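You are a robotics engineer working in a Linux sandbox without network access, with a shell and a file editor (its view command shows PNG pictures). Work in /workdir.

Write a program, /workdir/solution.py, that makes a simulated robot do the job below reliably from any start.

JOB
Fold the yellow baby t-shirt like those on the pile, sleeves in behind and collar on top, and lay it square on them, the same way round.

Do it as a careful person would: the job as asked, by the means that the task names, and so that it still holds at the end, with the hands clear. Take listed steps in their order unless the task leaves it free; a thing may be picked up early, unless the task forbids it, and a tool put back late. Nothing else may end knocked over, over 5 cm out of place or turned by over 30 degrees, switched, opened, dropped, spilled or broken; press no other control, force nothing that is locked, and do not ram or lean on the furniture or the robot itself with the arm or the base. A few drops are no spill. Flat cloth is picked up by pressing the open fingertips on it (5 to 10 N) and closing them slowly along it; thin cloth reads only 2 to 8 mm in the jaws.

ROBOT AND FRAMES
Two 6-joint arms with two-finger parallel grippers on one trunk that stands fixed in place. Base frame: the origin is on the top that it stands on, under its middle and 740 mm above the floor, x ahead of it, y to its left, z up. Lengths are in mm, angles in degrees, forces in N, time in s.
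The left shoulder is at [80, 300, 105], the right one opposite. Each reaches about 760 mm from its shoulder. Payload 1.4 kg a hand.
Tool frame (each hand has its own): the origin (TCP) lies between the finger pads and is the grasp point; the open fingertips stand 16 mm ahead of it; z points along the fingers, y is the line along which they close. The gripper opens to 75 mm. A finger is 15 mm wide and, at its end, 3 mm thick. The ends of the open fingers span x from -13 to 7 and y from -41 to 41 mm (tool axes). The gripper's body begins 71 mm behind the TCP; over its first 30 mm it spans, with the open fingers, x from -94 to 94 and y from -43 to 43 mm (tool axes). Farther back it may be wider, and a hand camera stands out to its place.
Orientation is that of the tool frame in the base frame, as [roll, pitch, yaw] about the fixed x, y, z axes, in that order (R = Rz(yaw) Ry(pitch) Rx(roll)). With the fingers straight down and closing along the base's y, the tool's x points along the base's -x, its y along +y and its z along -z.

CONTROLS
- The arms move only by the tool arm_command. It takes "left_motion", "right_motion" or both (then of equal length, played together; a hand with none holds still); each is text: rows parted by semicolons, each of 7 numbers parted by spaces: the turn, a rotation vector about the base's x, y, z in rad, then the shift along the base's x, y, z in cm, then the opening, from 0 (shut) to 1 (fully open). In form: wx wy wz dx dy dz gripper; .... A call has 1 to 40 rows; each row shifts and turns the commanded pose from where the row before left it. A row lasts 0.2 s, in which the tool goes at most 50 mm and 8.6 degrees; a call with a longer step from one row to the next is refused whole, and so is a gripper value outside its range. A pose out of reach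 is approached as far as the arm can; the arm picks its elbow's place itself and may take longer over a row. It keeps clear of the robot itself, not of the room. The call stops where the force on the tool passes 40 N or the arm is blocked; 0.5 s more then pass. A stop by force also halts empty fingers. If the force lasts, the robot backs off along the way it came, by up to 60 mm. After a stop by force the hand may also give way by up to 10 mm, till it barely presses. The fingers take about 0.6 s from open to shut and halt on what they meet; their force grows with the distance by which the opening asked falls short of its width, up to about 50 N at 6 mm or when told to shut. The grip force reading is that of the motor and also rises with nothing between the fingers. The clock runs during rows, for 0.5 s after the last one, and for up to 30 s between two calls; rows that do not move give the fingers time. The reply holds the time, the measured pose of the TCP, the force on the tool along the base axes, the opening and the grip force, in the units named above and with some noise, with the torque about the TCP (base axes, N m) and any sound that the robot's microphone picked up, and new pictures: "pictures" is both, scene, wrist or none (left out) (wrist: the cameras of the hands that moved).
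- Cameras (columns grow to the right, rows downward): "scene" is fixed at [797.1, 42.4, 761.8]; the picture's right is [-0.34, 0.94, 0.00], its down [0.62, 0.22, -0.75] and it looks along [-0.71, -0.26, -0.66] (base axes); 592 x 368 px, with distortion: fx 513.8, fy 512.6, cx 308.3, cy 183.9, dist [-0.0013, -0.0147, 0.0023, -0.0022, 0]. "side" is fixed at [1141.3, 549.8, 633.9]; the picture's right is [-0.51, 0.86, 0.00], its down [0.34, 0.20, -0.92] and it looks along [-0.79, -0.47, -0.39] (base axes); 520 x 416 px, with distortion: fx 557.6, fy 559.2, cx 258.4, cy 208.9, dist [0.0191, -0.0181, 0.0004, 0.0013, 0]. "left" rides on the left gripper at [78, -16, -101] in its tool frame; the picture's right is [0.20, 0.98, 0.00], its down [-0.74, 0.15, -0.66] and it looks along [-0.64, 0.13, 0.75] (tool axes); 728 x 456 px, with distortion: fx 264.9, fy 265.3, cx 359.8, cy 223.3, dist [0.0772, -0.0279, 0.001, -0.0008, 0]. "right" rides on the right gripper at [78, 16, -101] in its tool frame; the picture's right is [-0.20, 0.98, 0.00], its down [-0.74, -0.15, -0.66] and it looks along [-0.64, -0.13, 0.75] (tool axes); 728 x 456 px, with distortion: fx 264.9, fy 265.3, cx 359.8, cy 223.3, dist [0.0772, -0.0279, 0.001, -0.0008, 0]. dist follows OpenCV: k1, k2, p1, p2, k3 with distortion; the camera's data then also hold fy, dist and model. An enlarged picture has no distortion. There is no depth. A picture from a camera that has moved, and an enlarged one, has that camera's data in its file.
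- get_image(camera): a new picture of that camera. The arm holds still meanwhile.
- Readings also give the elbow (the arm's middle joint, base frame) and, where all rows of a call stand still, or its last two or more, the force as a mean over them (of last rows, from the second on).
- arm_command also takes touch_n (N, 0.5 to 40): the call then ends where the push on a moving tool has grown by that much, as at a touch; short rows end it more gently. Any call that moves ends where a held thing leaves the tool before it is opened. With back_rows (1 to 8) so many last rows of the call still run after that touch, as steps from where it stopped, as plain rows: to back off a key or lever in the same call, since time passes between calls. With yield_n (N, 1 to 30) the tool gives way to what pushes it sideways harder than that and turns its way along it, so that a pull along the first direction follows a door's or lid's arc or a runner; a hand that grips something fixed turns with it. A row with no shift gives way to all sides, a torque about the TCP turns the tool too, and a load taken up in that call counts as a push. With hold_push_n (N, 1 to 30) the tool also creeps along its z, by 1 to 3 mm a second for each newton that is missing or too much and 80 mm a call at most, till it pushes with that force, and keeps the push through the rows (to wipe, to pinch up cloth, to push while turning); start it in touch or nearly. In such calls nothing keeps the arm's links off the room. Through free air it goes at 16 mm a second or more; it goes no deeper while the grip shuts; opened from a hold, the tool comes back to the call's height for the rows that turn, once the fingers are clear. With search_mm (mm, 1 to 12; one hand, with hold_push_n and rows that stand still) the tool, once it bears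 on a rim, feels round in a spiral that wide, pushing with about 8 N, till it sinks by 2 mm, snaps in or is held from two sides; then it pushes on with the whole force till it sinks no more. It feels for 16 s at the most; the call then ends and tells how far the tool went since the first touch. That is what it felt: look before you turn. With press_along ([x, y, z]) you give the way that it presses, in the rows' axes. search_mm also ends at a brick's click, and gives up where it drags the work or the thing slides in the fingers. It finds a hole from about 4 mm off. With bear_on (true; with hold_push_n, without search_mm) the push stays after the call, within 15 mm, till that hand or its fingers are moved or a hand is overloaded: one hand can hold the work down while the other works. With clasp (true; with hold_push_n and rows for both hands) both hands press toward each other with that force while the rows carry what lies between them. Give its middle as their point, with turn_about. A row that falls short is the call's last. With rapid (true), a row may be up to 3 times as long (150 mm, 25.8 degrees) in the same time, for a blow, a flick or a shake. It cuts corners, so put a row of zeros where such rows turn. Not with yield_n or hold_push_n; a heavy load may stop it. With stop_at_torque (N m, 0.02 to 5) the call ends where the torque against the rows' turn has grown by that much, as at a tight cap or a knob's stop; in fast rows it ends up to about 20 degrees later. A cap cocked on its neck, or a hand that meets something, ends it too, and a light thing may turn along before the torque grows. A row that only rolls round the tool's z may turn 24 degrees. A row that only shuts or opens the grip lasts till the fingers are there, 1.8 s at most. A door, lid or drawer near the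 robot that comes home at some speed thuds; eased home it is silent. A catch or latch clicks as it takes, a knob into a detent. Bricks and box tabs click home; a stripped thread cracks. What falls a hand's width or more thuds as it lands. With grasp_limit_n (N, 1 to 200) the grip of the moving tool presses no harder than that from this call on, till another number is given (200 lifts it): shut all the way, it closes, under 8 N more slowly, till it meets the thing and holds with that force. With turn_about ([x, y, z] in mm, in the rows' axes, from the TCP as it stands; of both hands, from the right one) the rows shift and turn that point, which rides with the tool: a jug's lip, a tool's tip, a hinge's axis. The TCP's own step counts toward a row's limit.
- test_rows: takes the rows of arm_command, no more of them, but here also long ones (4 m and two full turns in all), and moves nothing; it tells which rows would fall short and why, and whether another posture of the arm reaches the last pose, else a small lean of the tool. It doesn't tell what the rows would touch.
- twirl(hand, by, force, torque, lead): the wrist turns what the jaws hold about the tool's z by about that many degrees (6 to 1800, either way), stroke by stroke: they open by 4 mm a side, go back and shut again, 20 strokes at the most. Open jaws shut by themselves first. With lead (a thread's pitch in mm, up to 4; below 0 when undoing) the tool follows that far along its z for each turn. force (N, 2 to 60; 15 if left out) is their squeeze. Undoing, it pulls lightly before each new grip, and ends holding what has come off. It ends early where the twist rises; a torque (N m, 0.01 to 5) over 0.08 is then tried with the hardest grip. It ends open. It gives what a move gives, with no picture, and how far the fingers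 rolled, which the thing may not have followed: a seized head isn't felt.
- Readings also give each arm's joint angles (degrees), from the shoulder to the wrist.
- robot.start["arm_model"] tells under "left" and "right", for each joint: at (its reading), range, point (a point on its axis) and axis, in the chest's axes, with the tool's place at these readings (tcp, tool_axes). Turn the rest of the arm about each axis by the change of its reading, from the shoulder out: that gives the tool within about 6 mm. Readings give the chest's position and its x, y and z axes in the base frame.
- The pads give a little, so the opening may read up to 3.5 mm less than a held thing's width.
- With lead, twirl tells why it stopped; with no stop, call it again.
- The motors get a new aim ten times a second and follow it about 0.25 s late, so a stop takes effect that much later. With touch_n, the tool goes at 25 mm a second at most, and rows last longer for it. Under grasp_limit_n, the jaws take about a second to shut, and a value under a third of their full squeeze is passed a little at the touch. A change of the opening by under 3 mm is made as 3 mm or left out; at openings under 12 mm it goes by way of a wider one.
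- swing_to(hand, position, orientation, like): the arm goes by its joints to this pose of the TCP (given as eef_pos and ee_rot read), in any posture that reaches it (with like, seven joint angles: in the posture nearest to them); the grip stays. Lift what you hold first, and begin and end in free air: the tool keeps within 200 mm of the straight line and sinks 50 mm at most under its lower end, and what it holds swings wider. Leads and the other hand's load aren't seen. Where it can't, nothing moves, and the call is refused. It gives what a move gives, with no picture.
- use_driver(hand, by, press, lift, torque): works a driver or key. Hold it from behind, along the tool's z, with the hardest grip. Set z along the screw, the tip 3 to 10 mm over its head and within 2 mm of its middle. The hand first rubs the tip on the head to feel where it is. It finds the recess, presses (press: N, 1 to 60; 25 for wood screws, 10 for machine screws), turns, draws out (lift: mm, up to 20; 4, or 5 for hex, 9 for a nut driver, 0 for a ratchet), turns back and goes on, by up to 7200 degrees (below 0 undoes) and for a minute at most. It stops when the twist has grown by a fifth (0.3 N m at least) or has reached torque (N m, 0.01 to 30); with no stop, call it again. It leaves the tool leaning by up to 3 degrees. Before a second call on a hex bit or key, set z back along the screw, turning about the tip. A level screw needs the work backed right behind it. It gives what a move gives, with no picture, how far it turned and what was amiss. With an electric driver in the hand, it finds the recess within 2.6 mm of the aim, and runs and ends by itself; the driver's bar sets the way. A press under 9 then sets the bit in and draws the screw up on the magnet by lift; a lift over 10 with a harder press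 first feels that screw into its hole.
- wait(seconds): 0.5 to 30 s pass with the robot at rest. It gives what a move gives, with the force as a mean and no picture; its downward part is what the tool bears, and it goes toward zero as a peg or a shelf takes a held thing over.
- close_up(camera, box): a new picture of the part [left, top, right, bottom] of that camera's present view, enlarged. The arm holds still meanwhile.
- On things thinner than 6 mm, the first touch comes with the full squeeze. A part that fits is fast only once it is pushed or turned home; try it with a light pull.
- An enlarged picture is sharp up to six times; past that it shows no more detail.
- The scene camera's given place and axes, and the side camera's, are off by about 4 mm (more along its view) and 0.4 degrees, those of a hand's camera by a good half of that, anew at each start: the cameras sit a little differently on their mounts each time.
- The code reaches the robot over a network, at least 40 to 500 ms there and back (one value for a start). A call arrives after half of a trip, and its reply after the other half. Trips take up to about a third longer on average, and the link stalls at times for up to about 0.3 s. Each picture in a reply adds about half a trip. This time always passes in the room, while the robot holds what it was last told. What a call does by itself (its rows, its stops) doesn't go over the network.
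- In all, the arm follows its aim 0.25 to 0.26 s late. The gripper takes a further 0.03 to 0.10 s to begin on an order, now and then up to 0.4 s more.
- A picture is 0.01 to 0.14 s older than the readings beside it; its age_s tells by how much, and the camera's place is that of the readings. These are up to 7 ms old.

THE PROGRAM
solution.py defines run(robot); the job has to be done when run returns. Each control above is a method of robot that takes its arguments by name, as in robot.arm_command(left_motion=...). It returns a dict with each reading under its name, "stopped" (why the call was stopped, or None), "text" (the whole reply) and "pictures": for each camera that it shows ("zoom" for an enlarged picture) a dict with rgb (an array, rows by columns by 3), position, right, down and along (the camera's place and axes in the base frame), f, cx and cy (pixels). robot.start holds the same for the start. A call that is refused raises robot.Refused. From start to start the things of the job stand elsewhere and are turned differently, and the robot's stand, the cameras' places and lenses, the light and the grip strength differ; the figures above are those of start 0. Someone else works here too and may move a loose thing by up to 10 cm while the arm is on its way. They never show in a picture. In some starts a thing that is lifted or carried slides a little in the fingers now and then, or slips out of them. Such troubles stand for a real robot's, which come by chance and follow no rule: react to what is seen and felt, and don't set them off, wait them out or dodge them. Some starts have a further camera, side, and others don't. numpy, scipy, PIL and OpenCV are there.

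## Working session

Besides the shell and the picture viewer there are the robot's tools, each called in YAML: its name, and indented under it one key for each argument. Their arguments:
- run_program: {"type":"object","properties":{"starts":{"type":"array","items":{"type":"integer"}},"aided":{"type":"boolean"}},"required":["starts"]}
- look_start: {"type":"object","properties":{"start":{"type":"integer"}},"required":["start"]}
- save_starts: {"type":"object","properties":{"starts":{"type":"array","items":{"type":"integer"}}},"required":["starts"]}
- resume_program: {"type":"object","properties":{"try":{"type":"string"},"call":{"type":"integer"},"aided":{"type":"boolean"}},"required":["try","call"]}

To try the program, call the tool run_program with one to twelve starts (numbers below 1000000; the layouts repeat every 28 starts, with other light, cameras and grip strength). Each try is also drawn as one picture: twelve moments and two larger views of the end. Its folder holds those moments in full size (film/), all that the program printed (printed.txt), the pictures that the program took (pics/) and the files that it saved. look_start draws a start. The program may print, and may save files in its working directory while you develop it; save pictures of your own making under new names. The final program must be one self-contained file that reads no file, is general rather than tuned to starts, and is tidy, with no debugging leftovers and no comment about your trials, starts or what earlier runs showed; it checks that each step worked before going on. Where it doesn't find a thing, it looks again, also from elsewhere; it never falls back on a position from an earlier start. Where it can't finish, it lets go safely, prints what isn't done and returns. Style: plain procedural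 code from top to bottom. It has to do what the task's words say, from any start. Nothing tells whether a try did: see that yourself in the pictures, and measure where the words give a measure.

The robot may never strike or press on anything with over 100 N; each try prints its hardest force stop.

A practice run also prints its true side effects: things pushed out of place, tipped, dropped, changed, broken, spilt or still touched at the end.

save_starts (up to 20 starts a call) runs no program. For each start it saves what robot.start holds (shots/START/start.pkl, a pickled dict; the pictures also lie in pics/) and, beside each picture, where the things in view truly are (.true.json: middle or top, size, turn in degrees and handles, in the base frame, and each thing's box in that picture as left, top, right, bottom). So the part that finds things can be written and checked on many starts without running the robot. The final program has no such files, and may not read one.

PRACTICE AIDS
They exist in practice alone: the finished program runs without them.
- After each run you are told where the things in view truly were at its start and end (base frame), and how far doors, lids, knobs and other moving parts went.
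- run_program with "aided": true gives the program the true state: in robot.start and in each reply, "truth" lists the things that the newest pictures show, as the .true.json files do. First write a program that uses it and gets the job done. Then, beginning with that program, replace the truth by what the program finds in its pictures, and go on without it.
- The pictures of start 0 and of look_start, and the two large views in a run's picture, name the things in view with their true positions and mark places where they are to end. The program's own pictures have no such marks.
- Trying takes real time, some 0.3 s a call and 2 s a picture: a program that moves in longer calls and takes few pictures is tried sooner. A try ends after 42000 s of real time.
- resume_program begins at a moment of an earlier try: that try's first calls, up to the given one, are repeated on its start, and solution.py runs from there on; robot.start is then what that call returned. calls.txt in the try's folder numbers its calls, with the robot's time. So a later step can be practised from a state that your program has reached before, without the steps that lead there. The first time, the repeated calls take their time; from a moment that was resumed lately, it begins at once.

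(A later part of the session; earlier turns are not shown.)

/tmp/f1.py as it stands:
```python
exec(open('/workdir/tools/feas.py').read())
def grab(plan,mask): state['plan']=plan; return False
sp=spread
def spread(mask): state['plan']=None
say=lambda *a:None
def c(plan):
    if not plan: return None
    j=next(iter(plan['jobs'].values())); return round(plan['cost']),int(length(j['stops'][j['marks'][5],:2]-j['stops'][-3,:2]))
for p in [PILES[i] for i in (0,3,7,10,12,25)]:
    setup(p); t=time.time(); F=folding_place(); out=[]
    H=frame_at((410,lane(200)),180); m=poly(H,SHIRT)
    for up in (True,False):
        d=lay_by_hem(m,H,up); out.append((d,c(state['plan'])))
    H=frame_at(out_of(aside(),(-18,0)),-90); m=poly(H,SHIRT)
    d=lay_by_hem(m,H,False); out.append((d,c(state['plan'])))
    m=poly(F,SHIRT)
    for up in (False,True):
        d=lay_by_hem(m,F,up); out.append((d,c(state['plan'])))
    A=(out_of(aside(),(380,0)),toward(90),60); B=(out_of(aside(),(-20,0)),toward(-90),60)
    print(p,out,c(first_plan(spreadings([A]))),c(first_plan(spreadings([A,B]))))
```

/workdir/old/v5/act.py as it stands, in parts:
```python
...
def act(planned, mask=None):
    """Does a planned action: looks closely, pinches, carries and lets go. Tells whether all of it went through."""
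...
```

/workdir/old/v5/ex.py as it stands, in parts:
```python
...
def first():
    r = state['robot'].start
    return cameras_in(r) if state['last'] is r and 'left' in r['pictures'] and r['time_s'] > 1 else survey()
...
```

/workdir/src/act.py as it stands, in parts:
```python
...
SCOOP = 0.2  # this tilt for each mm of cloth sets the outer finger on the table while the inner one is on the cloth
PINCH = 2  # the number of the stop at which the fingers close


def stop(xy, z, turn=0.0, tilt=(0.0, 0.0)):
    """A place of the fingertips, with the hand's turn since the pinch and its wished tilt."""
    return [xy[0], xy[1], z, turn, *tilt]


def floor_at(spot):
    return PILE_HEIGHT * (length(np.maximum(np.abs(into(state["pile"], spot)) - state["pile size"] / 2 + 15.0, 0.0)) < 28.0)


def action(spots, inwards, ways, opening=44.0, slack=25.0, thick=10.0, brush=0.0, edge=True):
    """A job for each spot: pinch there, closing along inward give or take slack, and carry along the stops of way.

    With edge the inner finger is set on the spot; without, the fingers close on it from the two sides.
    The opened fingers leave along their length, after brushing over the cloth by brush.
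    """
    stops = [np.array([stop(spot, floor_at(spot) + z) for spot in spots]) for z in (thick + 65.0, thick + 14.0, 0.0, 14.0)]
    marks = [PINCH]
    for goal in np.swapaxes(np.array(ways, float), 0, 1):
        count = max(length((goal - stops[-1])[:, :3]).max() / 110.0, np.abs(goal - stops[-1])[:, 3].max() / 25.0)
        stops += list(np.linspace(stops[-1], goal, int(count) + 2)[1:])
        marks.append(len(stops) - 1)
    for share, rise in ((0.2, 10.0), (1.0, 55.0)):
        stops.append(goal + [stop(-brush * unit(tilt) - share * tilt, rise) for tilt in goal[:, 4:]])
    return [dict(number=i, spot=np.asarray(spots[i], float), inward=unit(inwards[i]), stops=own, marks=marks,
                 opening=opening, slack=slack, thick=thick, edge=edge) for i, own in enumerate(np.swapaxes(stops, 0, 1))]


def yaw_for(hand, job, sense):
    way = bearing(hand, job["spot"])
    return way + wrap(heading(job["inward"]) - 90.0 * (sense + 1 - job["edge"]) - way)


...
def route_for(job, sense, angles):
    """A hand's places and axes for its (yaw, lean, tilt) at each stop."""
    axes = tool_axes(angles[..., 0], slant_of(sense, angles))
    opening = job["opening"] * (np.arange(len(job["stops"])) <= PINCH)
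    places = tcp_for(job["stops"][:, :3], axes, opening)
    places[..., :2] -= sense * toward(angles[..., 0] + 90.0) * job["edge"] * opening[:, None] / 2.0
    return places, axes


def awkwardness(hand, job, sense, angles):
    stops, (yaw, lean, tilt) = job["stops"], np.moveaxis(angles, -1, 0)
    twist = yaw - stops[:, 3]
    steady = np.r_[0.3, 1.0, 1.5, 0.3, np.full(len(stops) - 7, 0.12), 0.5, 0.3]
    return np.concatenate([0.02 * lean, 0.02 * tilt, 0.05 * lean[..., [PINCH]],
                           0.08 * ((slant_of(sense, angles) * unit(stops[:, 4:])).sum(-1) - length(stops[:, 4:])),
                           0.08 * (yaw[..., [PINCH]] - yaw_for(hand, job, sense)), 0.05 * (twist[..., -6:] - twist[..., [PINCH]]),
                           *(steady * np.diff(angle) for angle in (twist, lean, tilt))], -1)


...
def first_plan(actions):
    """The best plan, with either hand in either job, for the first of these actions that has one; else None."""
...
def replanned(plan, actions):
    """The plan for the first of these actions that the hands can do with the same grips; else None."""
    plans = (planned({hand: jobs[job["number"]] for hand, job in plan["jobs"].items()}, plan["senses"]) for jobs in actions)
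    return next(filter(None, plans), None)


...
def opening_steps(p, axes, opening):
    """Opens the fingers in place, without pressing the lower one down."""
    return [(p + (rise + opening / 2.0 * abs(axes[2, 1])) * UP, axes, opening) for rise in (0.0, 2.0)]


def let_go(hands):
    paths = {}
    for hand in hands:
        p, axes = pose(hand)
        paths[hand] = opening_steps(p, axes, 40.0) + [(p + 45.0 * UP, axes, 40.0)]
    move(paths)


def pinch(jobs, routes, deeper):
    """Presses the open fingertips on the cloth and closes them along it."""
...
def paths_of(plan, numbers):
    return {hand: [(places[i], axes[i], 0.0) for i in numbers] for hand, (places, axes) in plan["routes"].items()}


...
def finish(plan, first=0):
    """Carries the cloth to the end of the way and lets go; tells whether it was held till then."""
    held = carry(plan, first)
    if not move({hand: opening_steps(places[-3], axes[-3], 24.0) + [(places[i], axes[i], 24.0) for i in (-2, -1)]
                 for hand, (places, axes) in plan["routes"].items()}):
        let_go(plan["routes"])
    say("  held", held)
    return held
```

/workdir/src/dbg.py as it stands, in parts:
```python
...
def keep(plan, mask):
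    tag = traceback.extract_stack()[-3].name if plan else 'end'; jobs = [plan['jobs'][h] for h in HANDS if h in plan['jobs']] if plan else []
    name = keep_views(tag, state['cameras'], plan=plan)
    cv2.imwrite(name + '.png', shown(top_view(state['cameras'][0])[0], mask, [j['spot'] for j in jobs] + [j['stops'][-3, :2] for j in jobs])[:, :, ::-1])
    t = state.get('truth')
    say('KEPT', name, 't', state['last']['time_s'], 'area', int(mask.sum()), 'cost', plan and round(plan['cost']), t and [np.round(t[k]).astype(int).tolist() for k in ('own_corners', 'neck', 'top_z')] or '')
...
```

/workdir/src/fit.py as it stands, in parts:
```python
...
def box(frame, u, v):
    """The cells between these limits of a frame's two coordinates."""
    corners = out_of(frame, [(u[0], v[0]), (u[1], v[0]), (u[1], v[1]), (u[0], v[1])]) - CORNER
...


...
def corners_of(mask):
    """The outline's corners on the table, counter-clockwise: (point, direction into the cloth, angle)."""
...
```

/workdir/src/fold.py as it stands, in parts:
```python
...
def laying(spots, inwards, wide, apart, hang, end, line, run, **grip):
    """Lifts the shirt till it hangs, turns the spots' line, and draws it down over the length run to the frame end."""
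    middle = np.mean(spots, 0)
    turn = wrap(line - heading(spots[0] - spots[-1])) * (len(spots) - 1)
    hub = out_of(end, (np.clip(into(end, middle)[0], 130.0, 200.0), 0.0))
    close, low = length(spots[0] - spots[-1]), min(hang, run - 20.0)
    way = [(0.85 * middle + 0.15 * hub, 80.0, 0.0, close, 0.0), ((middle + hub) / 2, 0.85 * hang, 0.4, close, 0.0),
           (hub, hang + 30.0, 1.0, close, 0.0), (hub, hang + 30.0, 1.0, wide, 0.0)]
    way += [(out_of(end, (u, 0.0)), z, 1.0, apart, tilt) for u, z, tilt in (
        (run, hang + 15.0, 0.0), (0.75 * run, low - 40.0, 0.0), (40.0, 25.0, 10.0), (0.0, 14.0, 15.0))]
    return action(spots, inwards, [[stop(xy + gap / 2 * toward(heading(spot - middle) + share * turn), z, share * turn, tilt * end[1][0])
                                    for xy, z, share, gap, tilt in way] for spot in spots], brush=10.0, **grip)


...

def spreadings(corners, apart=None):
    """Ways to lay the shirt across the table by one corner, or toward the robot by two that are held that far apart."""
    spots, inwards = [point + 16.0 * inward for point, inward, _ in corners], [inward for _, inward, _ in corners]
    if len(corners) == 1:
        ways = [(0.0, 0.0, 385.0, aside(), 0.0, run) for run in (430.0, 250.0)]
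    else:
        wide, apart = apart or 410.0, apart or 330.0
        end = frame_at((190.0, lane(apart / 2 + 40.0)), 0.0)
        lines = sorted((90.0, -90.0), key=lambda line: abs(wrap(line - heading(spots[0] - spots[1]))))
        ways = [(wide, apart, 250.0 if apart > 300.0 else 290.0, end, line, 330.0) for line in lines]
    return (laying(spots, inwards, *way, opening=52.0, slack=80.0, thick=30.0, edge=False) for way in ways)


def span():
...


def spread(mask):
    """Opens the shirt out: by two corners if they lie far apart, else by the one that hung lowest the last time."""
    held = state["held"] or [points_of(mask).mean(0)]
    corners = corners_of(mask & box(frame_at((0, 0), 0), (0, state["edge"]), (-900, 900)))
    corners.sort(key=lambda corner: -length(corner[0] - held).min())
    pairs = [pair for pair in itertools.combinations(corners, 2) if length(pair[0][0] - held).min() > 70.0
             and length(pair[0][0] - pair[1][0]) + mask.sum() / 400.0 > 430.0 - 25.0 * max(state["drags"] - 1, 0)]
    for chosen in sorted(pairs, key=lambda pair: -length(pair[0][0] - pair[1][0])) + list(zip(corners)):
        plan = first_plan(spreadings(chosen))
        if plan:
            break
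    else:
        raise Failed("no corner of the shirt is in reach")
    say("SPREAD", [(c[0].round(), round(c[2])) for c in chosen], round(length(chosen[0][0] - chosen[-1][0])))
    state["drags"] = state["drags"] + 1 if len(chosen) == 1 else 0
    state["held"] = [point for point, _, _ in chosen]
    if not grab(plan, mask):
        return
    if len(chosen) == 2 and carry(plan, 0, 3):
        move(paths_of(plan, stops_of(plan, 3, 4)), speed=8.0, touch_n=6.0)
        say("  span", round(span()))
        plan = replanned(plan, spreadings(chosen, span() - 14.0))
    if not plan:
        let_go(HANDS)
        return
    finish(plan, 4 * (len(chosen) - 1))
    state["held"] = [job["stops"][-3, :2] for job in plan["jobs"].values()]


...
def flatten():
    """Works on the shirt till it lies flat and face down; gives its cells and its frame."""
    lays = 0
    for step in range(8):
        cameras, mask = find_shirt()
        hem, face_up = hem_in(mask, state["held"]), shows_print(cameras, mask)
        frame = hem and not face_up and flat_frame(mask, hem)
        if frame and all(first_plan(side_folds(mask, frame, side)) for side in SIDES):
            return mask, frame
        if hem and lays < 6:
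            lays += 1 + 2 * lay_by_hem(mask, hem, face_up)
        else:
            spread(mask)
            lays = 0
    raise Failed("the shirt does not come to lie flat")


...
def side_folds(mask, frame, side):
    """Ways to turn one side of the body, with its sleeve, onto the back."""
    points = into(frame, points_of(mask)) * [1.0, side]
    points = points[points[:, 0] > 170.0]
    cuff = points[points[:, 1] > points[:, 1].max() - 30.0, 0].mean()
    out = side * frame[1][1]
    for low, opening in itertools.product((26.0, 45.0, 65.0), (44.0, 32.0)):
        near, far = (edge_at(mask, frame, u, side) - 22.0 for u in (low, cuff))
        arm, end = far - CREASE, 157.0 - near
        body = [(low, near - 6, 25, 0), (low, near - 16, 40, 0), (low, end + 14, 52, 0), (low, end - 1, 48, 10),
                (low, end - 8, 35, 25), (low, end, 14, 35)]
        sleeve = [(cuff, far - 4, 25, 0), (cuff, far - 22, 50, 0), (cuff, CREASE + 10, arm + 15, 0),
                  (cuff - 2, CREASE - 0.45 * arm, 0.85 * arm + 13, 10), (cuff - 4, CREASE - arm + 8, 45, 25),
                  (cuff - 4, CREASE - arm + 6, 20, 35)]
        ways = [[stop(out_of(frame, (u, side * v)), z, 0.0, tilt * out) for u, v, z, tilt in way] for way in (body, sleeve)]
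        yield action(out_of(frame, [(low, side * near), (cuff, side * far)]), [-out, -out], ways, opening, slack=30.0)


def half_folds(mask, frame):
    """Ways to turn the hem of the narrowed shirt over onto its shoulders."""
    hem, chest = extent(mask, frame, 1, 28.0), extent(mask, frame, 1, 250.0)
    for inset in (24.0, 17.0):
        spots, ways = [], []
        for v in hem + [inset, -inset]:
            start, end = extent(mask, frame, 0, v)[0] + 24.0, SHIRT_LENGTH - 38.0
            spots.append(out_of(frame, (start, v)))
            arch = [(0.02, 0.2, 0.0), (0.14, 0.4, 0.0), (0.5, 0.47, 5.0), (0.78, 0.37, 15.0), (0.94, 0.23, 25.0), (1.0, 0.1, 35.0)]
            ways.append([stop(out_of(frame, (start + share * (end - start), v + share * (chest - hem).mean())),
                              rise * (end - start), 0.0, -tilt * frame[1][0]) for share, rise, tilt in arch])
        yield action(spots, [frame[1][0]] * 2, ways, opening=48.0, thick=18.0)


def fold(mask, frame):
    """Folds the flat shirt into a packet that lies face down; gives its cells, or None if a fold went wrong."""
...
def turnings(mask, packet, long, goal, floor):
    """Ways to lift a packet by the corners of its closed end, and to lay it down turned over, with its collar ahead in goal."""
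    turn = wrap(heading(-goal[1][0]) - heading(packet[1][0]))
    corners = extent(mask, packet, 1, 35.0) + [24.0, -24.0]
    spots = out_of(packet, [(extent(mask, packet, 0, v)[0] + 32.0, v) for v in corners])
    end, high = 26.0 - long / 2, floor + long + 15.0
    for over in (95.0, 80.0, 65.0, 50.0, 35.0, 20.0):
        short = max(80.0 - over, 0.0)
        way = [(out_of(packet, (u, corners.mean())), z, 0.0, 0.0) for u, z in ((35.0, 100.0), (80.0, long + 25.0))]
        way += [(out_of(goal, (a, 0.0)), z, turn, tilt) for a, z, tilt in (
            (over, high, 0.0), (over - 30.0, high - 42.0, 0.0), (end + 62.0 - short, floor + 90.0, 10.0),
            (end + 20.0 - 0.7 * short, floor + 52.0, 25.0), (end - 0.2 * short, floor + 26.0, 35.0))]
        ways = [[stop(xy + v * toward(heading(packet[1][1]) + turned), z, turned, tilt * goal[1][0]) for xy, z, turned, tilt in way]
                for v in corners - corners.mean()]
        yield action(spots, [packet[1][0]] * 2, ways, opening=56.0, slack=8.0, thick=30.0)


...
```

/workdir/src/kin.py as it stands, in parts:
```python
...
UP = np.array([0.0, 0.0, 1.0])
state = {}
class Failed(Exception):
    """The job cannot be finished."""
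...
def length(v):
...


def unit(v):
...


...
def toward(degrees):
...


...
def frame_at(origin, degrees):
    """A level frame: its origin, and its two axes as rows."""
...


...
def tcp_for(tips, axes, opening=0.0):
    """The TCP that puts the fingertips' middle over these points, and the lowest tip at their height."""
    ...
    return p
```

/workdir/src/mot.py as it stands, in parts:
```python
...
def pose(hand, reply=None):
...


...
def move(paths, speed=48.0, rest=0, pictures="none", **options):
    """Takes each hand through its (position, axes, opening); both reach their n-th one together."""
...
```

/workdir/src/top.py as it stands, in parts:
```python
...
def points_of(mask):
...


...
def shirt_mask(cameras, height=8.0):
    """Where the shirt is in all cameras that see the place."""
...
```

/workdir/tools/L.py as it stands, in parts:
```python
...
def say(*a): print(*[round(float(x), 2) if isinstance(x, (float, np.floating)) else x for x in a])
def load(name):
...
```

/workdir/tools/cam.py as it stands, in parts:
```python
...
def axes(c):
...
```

View /workdir/view/a.png

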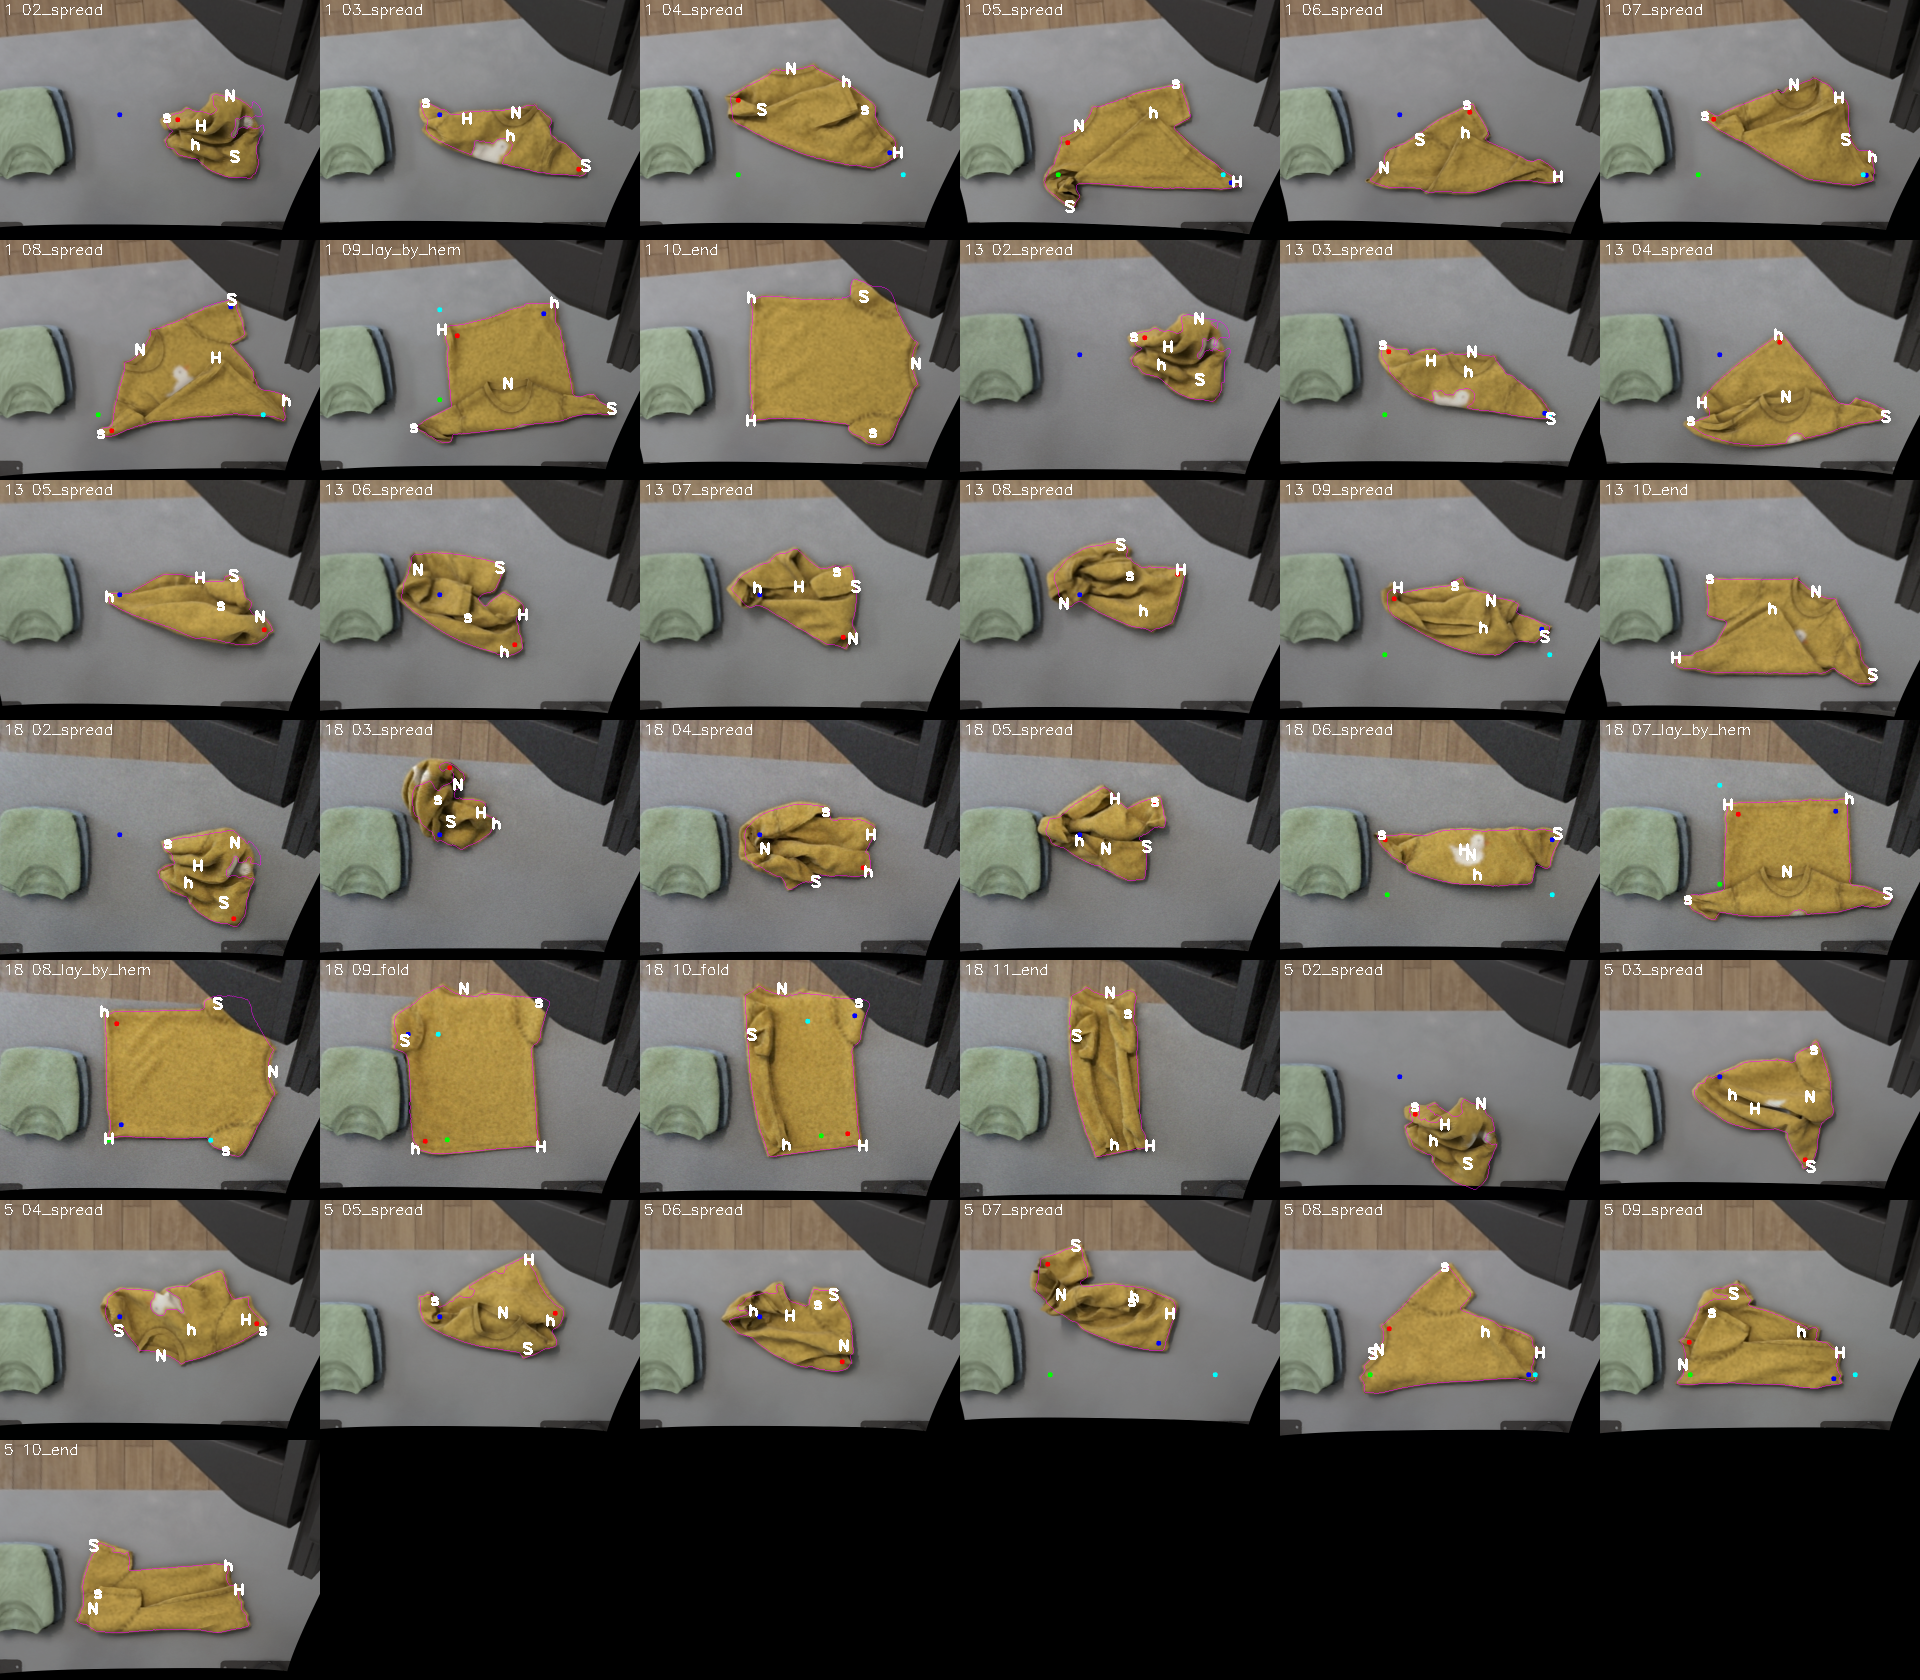

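```bash
cd /workdir; python3 tools/sv.py 3 1 '048_start18/top09' '048_start18/top1'; sed -n '/^SIDE 1/,$p' runs/048_start18/log.txt | cut -c1-150; grep -n . runs/048_start18/calls.txt | sed -n '60,81p' | cut -c1-60
```

```text
SIDE 1.0
KEPT top09_fold t 190.1 area 81983 cost 14 [[[168, -200, 8], [163, 49, 9], [379, 72, 1], [457, -199, 3]], [484, -46, -12], 34]
  t198.9 real1061 n26 l [169  53  77] lag[ 3 -2  1] F[0 1 1] w43.5/0 | r [392  87  83] lag[-2 -2 -4] F[-3 -6 -2] w44.2/0  
  gone right 37 28972
  gone left 0 30816
  t200.1 real1063 n2 l [169  56  27] lag[ 3 -5  0] F[0 0 1] w43.5/0 | r [386  81  31] lag[ 5  4 -3] F[0 1 1] w44.2/0  
  t201.2 real1068 n2 l [173  50   2] lag[ 2 -3  1] F[0 0 1] w43.5/0 | r [389  85   7] lag[ 5  4 -2] F[1 1 1] w44.2/0  
  t204.1 real1094 n9 l [184  32  -4] lag[-4 -5 -5] F[-2  2 12] w2.4/55 | r [393  70   3] lag[ 1 -3 -5] F[-1  3  9] w4.8/9 PUSH 
  t206.3 real1111 n8 l [183 -14  18] lag[-2 -1 -2] F[0 0 1] w2.4/56 | r [384  -8  17] lag[ 7 10  4] F[4 3 0] w4.4/8  
  t207.9 real1121 n5 l [182 -53  69] lag[0 3 2] F[0 3 0] w24.5/0 | r [398 -32  74] lag[-3  0  4] F[ 0  0 -1] w24.5/0  
  held True
  t213.7 real1131 n26 l [348  15 431] lag[-1  1  2] F[-2  0 -4] w0.0/38 | r [ 348 -161  389] lag[-2  4  2] F[-2  1 -3] w0.0/38  
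  edges [62. 71. 76. 80. 81. 80. 81. 80.] [128. 126. 126. 125. 125. 143. 155. 166.] [ -5. 309.]
SIDE -1.0
KEPT top10_fold t 213.7 area 66976 cost 24 [[[169, -205, 5], [171, -53, 22], [392, 18, 24], [457, -199, 4]], [483, -43, -8], 36]
  t218.3 real1137 n16 l [ 204 -191   82] lag[ 1 -3  0] F[-4  5 -2] w44.5/0 | r [ 435 -207   81] lag[ 3 -3 -1] F[-4 -1 -2] w44.2/0  
  gone right 0 21905
  gone left 0 1838
  t219.5 real1139 n2 l [ 205 -198   33] lag[-1  3 -2] F[-4  5 -1] w44.5/0 | r [ 430 -209   30] lag[ 8 -1 -2] F[-1  0  1] w44.2/0  
  t220.5 real1143 n2 l [ 200 -189    5] lag[ 4 -2  2] F[ 5 -5  2] w44.5/0 | r [ 440 -210    6] lag[ 4 -1 -2] F[0 0 2] w44.2/0  
  t222.9 real1164 n9 l [ 191 -183    4] lag[ 1  8 -5] F[ 4 -3  9] w3.1/56 | r [ 436 -194    0] lag[-1  3 -5] F[ 4 -2 11] w4.8/16 PUSH 
  t225.8 real1192 n11 l [ 186 -120   10] lag[ 2 -2  5] F[1 1 2] w3.1/56 | r [415 -92  24] lag[ 2 -3 -1] F[-4 -4  0] w4.8/14  
  t227.4 real1204 n5 l [186 -95  66] lag[0 7 4] F[ 1 -1  0] w24.1/0 | r [419 -56  79] lag[-4 -4 -1] F[-4 -4 -1] w23.5/0  
  held True
  t232.8 real1215 n24 l [344  12 428] lag[3 3 5] F[-2  0 -2] w0.0/41 | r [ 346 -158  391] lag[0 1 1] F[-2  2 -3] w0.0/43  
  edges [62. 55. 54. 55. 56. 58. 58. 59.] [50. 60. 68. 74. 75. 75. 74. 70.] [ -5. 310.]
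HALF
  t234.5 real1219 n3 l [348  13 433] lag[-1  2  0] F[-2  0 -3] w0.0/41 | r [ 346 -157  390] lag[0 0 1] F[ 0 -2  3] w0.0/43  
KEPT top11_end t 234.5 area 40534 cost None [[[169, -138, 9], [171, -69, 17], [390, 8, 26], [436, -96, 26]], [476, -59, -3], 49]
60:60 172.4 s arm_command
61:61 173.7 s arm_command
62:62 174.7 s arm_command
63:63 177.1 s arm_command
64:64 184.7 s arm_command
65:65 186.1 s arm_command
66:66 190.1 s arm_command
67:67 198.9 s arm_command
68:68 200.1 s arm_command
69:69 201.2 s arm_command
70:70 204.1 s arm_command
71:71 206.3 s arm_command
72:72 207.9 s arm_command
73:73 213.7 s arm_command
74:74 218.3 s arm_command
75:75 219.5 s arm_command
76:76 220.5 s arm_command
77:77 222.9 s arm_command
78:78 225.8 s arm_command
79:79 227.4 s arm_command
80:80 232.8 s arm_command
81:81 234.5 s arm_command
```

View /workdir/view/a.png

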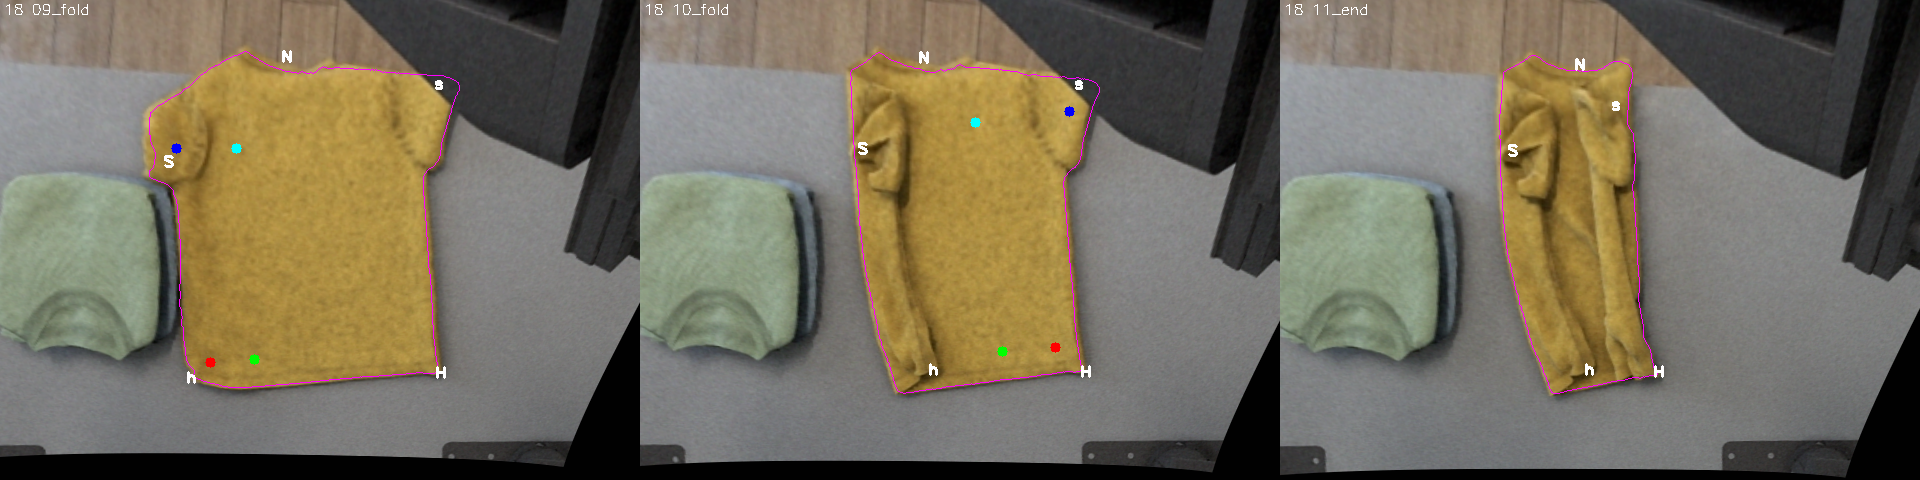

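```bash
cd /workdir; grep -n "^def " runs/021_start6/solution.py | tail -22 | cut -c1-90 | tr '\n' ';'; sed -n '/^def side_fold/,/^def half/p;/^def release/,/^def /p' runs/021_start6/solution.py | cut -c1-170 | head -60; head -22 runs/021_start6/log.txt | cut -c1-140; python3 tools/mont.py view/a.png 3 640 runs/021_start6/top0[123]*.png
```

```text
726:def approach(jobs, routes):;738:def pinch(jobs, routes):;756:def opening_steps(p, axes, opening=24.0):;761:def let_go(hands):;769:def act(planned, mask=None):;798:def say(*a):;800:def log(rows, options, r):;807:def note(r):;811:def truth(cam='scene', tag=''):;819:def shown(rgb, mask=None, marks=()):;826:def keep(tag, cameras, mask=None, marks=()):;835:def why(choices):;846:def edge(mask, frame, u, side):;848:def ends(mask, frame, v):;850:def do(tag, choices, cams, mask):;856:def hem_spots(mask):;862:def turn_hem():;870:def hem_spread(x0, yc):;879:def side_fold(side, pull):;893:def half_fold(slide):;903:def transfer():;911:def run(robot):;def side_fold(side, pull):
    cams = survey(); mask = shirt_mask(cams); U, V = OUTLINE.T; firm = (U > 30) & (np.abs(V) < 125)
    if side > 0:
        lie = fitted_lies(mask)[0][1]; state['f'] = frame_at(out_of(frame_at(lie[:2], lie[2]), -MIDDLE), lie[2])
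    else: firm &= V < 45
    f, miss = refitted(state['f'], mask, OUTLINE[firm]); w = side * f[1][1]; q = into(f, points_of(mask))
    say('frame', f[0], heading(f[1][0]), 'miss', np.percentile(miss, [10, 50, 90]), 'edges', [[int(edge(mask, f, u, s)) for u in (25, 100, 170, 240, 290)] for s in (1, -1
    up = q[q[:, 0] > 170]; tip = up[up[:, 1] * side > (up[:, 1] * side).max() - 30].mean(0); u0 = ends(mask, f, side * 95)[0] + 26
    S = lambda u, a, z, t=0: stop(out_of(f, (u, side * (a + pull))), z, 0, w * t); e = side * edge(mask, f, tip[0], side) - 22; c = 85; d = e - c
    hem = [S(u0, 94, 25), S(u0, 84, 40), S(u0, 70, 54), S(u0, 54, 50, 10), S(u0, 44, 36, 25), S(u0, 54, 14, 35)]
    cuff = [S(tip[0], e - 4, 25), S(tip[0], e - 22, 50), S(tip[0], c + 10, d + 15), S(tip[0] + 2, c - 0.45 * d, 0.85 * d + 13, 10), S(tip[0] + 4, c - d + 8, 45, 25), S(ti
    parts = [task(out_of(f, (u, edge(mask, f, u, side) - side * 22)), -w, way) for u, way in ((u0, hem), (tip[0], cuff))]
    ok = do('side', [dict(zip(HANDS, parts)), dict(zip(HANDS, parts[::-1]))], cams, mask)
    state['f'] = (f[0] + w * pull * ok, f[1]); return ok
def half_fold(slide):
  t134.9 real171 n3 l [344  12 435] lag[1 0 0] F[-2  0 -4] w0.0 | r [ 349 -156  393] lag[-2  0 -3] F[-2  2 -3] w0.0 {'rapid': True}  
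frame [ 149.3 -105.4] 0.2887103065553253 miss [-11.6  -2.1   4.2] edges [[120, 122, 121, 154, 127], [-107, -128, -134, -164, -136]] hem [12,
KEPT 1 side area 78469 {'top_z': 32.0, 'own_corners': [[168, -193, 5], [158, 20, 2], [382, 44, 1], [380, -242, 1]], 'lies_open': 0.84, 'neck
side cost 8.553680642564107
  t142.2 real179 n27 l [394  49  74] lag[-1  2  1] F[-5  2 -1] w44.2 | r [180  12  79] lag[ 3  2 -4] F[0 0 1] w44.5 {'rapid': True}  
close look left [393.1  29. ] [6. 5.] 0.02
close look right [183.  -8.] [-1.  3.] 0.01
  t143.6 real181 n2 l [388  54  26] lag[ 5 -3 -2] F[-1  0  0] w44.2 | r [178   6  27] lag[ 5  8 -3] F[ 0 -1  0] w44.5   
  t144.7 real186 n2 l [393  51   4] lag[ 4 -2  0] F[-1  0  1] w44.2 | r [183  17   7] lag[ 4  3 -3] F[-1  0  0] w44.5   
  inner finger off left [0.3 0.2] along [ 0. -1. -0.]
  inner finger off right [0.6 3.2] along [ 0. -1.  0.]
  t147.5 real210 n8 l [392  33  -2] lag[ 4 -2 -3] F[-2  3 12] w4.5 | r [188   7  -4] lag[ 0 -5 -3] F[-2  3  8] w3.5 {'hold_push_n': 9.0}  
  t151.5 real240 n16 l [398 -18  71] lag[0 2 9] F[ 0 -1 -2] w24.3 | r [184  -1  79] lag[-1 -5 -7] F[-1 -1 -2] w24.3   
side ok True
  t157.3 real249 n24 l [339  14 429] lag[ 6 -2  6] F[-1  0 -2] w0.0 | r [ 346 -158  388] lag[1 2 2] F[-2  2 -2] w0.0 {'rapid': True}  
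frame [150.3 -50. ] -2.186088727400245 miss [-3.6 -0.8  3.4] edges [[79, 88, 91, 93, 91], [-109, -120, -121, -164, -129]] hem [0, 0, -5]
KEPT 2 side area 69238 {'top_z': 45.0, 'own_corners': [[160, -154, 2], [155, -14, 16], [389, 22, 26], [371, -212, 1]], 'lies_open': 0.74, 'n
side cost 49.70689841426841
  t163.7 real256 n25 l [ 366 -223   73] lag[ 0  4 -1] F[-4  7 -1] w44.2 | r [ 163 -163   65] lag[4 3 1] F[1 2 1] w44.0 {'rapid': True}  
close look left [ 377.7 -200.9] [5. 0.] 0.05
close look right [ 173.1 -138.9] [0. 2.] 0.01
  t165.2 real260 n2 l [ 364 -219   25] lag[1 0 6] F[ 2 -8  1] w44.2 | r [ 163 -163   26] lag[ 3  3 -1] F[0 1 1] w44.0   
```

View /workdir/view/a.png

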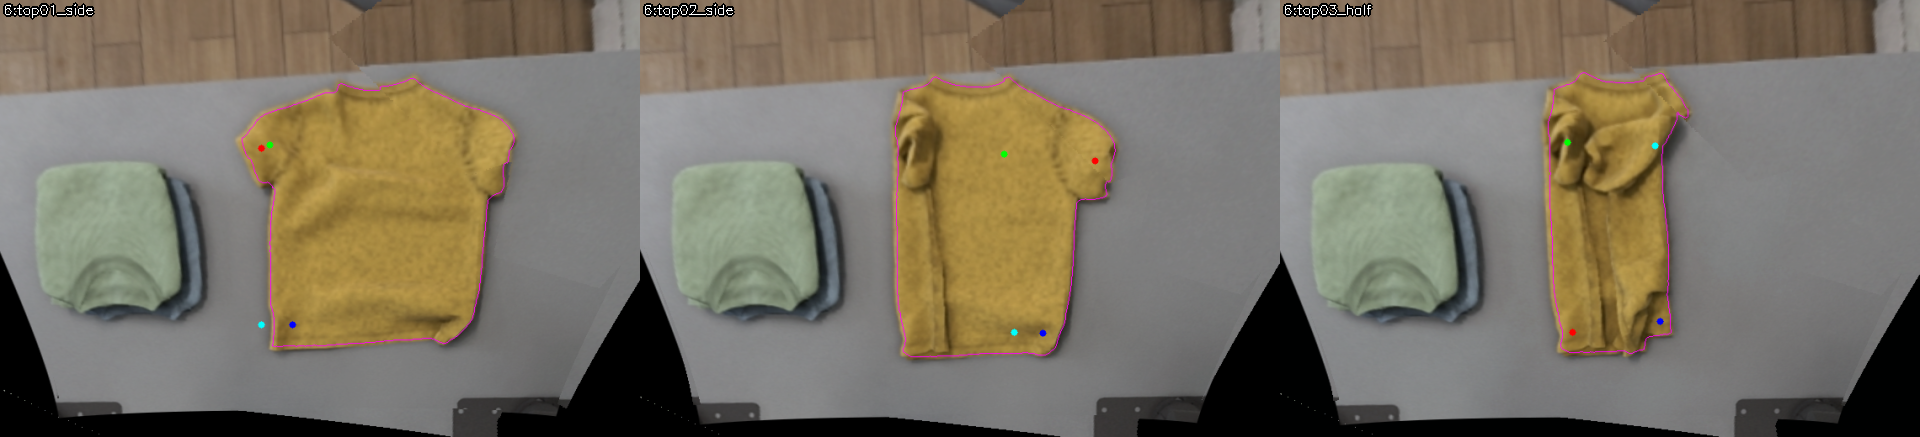

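```bash
cd /workdir; python3 - <<'E'
s=open('src/act.py').read()
a=s.index('def action('); b=s.index('def yaw_for')
s=s[:a]+'''def action(spots, inwards, ways, release, opening=44.0, slack=25.0, thick=10.0, edge=True):
    """A job for each spot: pinch there, closing along inward give or take slack, carry along the stops of way, and release.

    With edge the inner finger is set on the spot; without, the fingers close on it from the two sides.
    """
    stops = [np.array([stop(spot, floor_at(spot) + z) for spot in spots]) for z in (thick + 65.0, thick + 14.0, 0.0, 14.0)]
    marks = [PINCH]
    for goal in np.swapaxes(np.array(ways, float), 0, 1):
        count = max(length((goal - stops[-1])[:, :3]).max() / 110.0, np.abs(goal - stops[-1])[:, 3].max() / 25.0)
        stops += list(np.linspace(stops[-1], goal, int(count) + 2)[1:])
        marks.append(len(stops) - 1)
    openings = np.r_[opening * (np.arange(len(stops)) <= PINCH), [step[3] for step in release]]
    stops += [goal + [stop(-back * unit(tilt), rise, 0.0, (share - 1.0) * tilt) for tilt in goal[:, 4:]] for back, rise, share, _ in release]
    return [dict(number=i, spot=np.asarray(spots[i], float), end=goal[i, :2], inward=unit(inwards[i]), stops=own, marks=marks,
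                 opening=opening, openings=openings, slack=slack, thick=thick, edge=edge) for i, own in enumerate(np.swapaxes(stops, 0, 1))]


'''+s[b:]
s=s.replace('''PINCH = 2  # the number of the stop at which the fingers close
''','''PINCH = 2  # the number of the stop at which the fingers close
# Releases, as steps of (back against the hand's tilt, up, share of that tilt, opening).
BRUSH_OFF = (0.0, 0.0, 1.0, 24.0), (8.0, 2.0, 1.0, 40.0), (20.0, 10.0, 0.6, 56.0), (25.0, 70.0, 0.6, 56.0)
SLIP_OFF = (0.0, 0.0, 1.0, 24.0), (0.0, 2.0, 1.0, 30.0), (7.0, 10.0, 1.0, 36.0), (35.0, 55.0, 1.0, 36.0)
HOLD_DOWN = (9.0, 0.0, 0.5, 20.0), (19.0, 0.0, 0.1, 42.0), (19.0, 3.0, 0.1, 42.0), (19.0, 55.0, 0.1, 42.0)
''')
s=s.replace('''    opening = job["opening"] * (np.arange(len(job["stops"])) <= PINCH)
    places = tcp_for(job["stops"][:, :3], axes, opening)
    places[..., :2] -= sense * toward(angles[..., 0] + 90.0) * job["edge"] * opening[:, None] / 2.0
''','''    places = tcp_for(job["stops"][:, :3], axes, job["openings"])
    places[..., :PINCH + 1, :2] -= sense * toward(angles[..., :PINCH + 1, 0] + 90.0) * job["edge"] * job["opening"] / 2.0
''')
s=s.replace("np.full(len(stops) - 7, 0.12), 0.5, 0.3]","np.full(len(stops) - 5, 0.12)]").replace("0.08 * ((slant_of","0.15 * ((slant_of").replace("twist[..., -6:]","twist[..., -8:]")
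s=s.replace('''[(places[i], axes[i], 0.0) for i in numbers] for hand''','''[(places[i], axes[i], plan["jobs"][hand]["openings"][i]) for i in numbers] for hand''')
a=s.index('    if not move({hand: opening_steps(places[-3]'); b=s.index('        let_go(plan["routes"])')
s=s[:a]+'''    if not move(paths_of(plan, range(-4, 0))):
'''+s[b:]
a=s.index('def opening_steps'); b=s.index('def pinch(')
s=s[:a]+'''def let_go(hands):
    poses = {hand: pose(hand) for hand in hands}
    move({hand: [(p + (rise + 22.0 * abs(axes[2, 1])) * UP, axes, 44.0) for rise in (0.0, 2.0, 30.0)] for hand, (p, axes) in poses.items()})


'''+s[b:]
open('src/act.py','w').write(s)

s=open('src/fold.py').read()
s=s.replace("for spot in spots], brush=10.0, **grip)","for spot in spots], BRUSH_OFF, **grip)").replace('job["stops"][-3, :2]','job["end"]')
s=s.replace("ways, opening, slack=30.0)","ways, HOLD_DOWN, opening, slack=30.0)").replace("ways, opening=48.0, thick=18.0)","ways, HOLD_DOWN, opening=48.0, slack=35.0, thick=18.0)").replace("ways, opening=56.0","ways, SLIP_OFF, opening=56.0")
s=s.replace("for inset in (24.0, 17.0):","for inset in (24.0, 17.0, 11.0):").replace("157.0 - near","161.0 - near")
s=s.replace('''def spreadings(corners, apart=None):''','''def spreadings(corners, edge, apart=None):''')
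s=s.replace("point + 16.0 * inward for","point + (26.0 if edge else 14.0) * inward for").replace("opening=52.0, slack=80.0, thick=30.0, edge=False)","slack=45.0 if edge else 90.0, thick=28.0, edge=edge)")
a=s.index('    held = state["held"] or'); b=s.index('    say("SPREAD"')
s=s[:a]+'''    held = state["held"] or [points_of(mask).mean(0)]
    corners = corners_of(mask & box(frame_at((0, 0), 0), (0, state["edge"]), (-900, 900)))

    def farthest_from(places):
        return sorted(corners, key=lambda corner: 0.8 * max(corner[2], 70.0) - length(corner[0] - places).min())

    least = 240.0 if mask.sum() > 50000 else state["least"]
    pairs = [(first, second) for first in farthest_from(held)[:2] for second in farthest_from([first[0]])
             if length(first[0] - held).min() > 70.0 and length(first[0] - second[0]) > least]
    for chosen, edge in itertools.product(pairs + list(zip(farthest_from(held))), (True, False)):
        plan = first_plan(spreadings(chosen, edge))
        if plan:
            break
    else:
        raise Failed("no corner of the shirt is in reach")
'''+s[b:]
s=s.replace('''round(length(chosen[0][0] - chosen[-1][0])))''','''round(length(chosen[0][0] - chosen[-1][0])), edge)''')
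s=s.replace('''    state["drags"] = state["drags"] + 1 if len(chosen) == 1 else 0
''','''    state["least"] = min(state["least"] - 20.0, 335.0) if len(chosen) == 1 else np.inf
''')
s=s.replace('''        plan = replanned(plan, spreadings(chosen, span() - 14.0))
''','''        plan = replanned(plan, spreadings(chosen, edge, span() - 14.0))
        if span() > 320.0:
            state["least"] = 200.0
''')
s=s.replace("range(8):","range(10):")
open('src/fold.py','w').write(s)
s=open('src/mot.py').read().replace("drags=0","least=np.inf"); open('src/mot.py','w').write(s)
s=open('src/dbg.py').read().replace("j['stops'][-3, :2]","j['end']"); open('src/dbg.py','w').write(s)
E
sed -i 's/drags=0/least=300./' tools/L.py;  ./build.sh main0.py;  python3 tools/mock.py 6 10; OPENBLAS_NUM_THREADS=1 python3 /tmp/f1.py | sed 's/True/D/g;s/False/t/g'; cat > /tmp/t3.py <<'E'
exec(open('/workdir/tools/L.py').read())
D=load('048_start18/top11'); m=shirt_mask(D['cameras'],10); p=first_plan(half_folds(m,frame_at((158,-73),4))); print(p and p['cost'], p and [j['spot'] for j in p['jobs'].values()])
E
python3 /tmp/t3.py
```

```text
real 17
mock 6 t 158 held 69 calls 54
real 35
mock 10 t 159 held 71 calls 55
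177.41849902520497 [array([ 187., -120.]), array([173., -30.])]Traceback (most recent call last):
  File "/tmp/f1.py", line 20, in <module>
    print(p,out,c(first_plan(spreadings([A]))),c(first_plan(spreadings([A,B]))))
                             ~~~~~~~~~~^^^^^
TypeError: spreadings() missing 1 required positional argument: 'edge'
```

```bash
cd /workdir; sed -i 's/spreadings(\[A\])/spreadings([A],True)/;s/spreadings(\[A,B\])/spreadings([A,B],True)/' /tmp/f1.py; OPENBLAS_NUM_THREADS=1 python3 /tmp/f1.py | sed 's/True/D/g;s/False/t/g'
```

```text
[0, 265, 149, 90] [(D, (37, 376)), (t, (43, 348)), (D, (44, 376)), (D, (46, 376)), (t, None)] (19, 438) (71, 338)
[3, 320, 184, 92] [(D, (31, 376)), (t, (40, 348)), (D, (39, 376)), (D, (31, 376)), (t, (49, 348))] (19, 438) (55, 338)
[7, 125, -557, -89] [(D, (38, 376)), (t, (50, 348)), (D, (51, 376)), (t, None), (t, None)] (18, 438) (19, 338)
[10, 223, 217, 90] [(D, (34, 376)), (t, (44, 348)), (D, (45, 376)), (D, (151, 376)), (t, (116, 348))] (17, 438) (23, 338)
[12, 224, 141, 90] [(D, (42, 376)), (t, (48, 348)), (D, (48, 376)), (t, None), (t, None)] (18, 438) (70, 338)
[26, 328, 161, 92] [(D, (30, 376)), (t, (44, 348)), (D, (40, 376)), (D, (32, 376)), (t, (48, 348))] (19, 438) (71, 338)
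```

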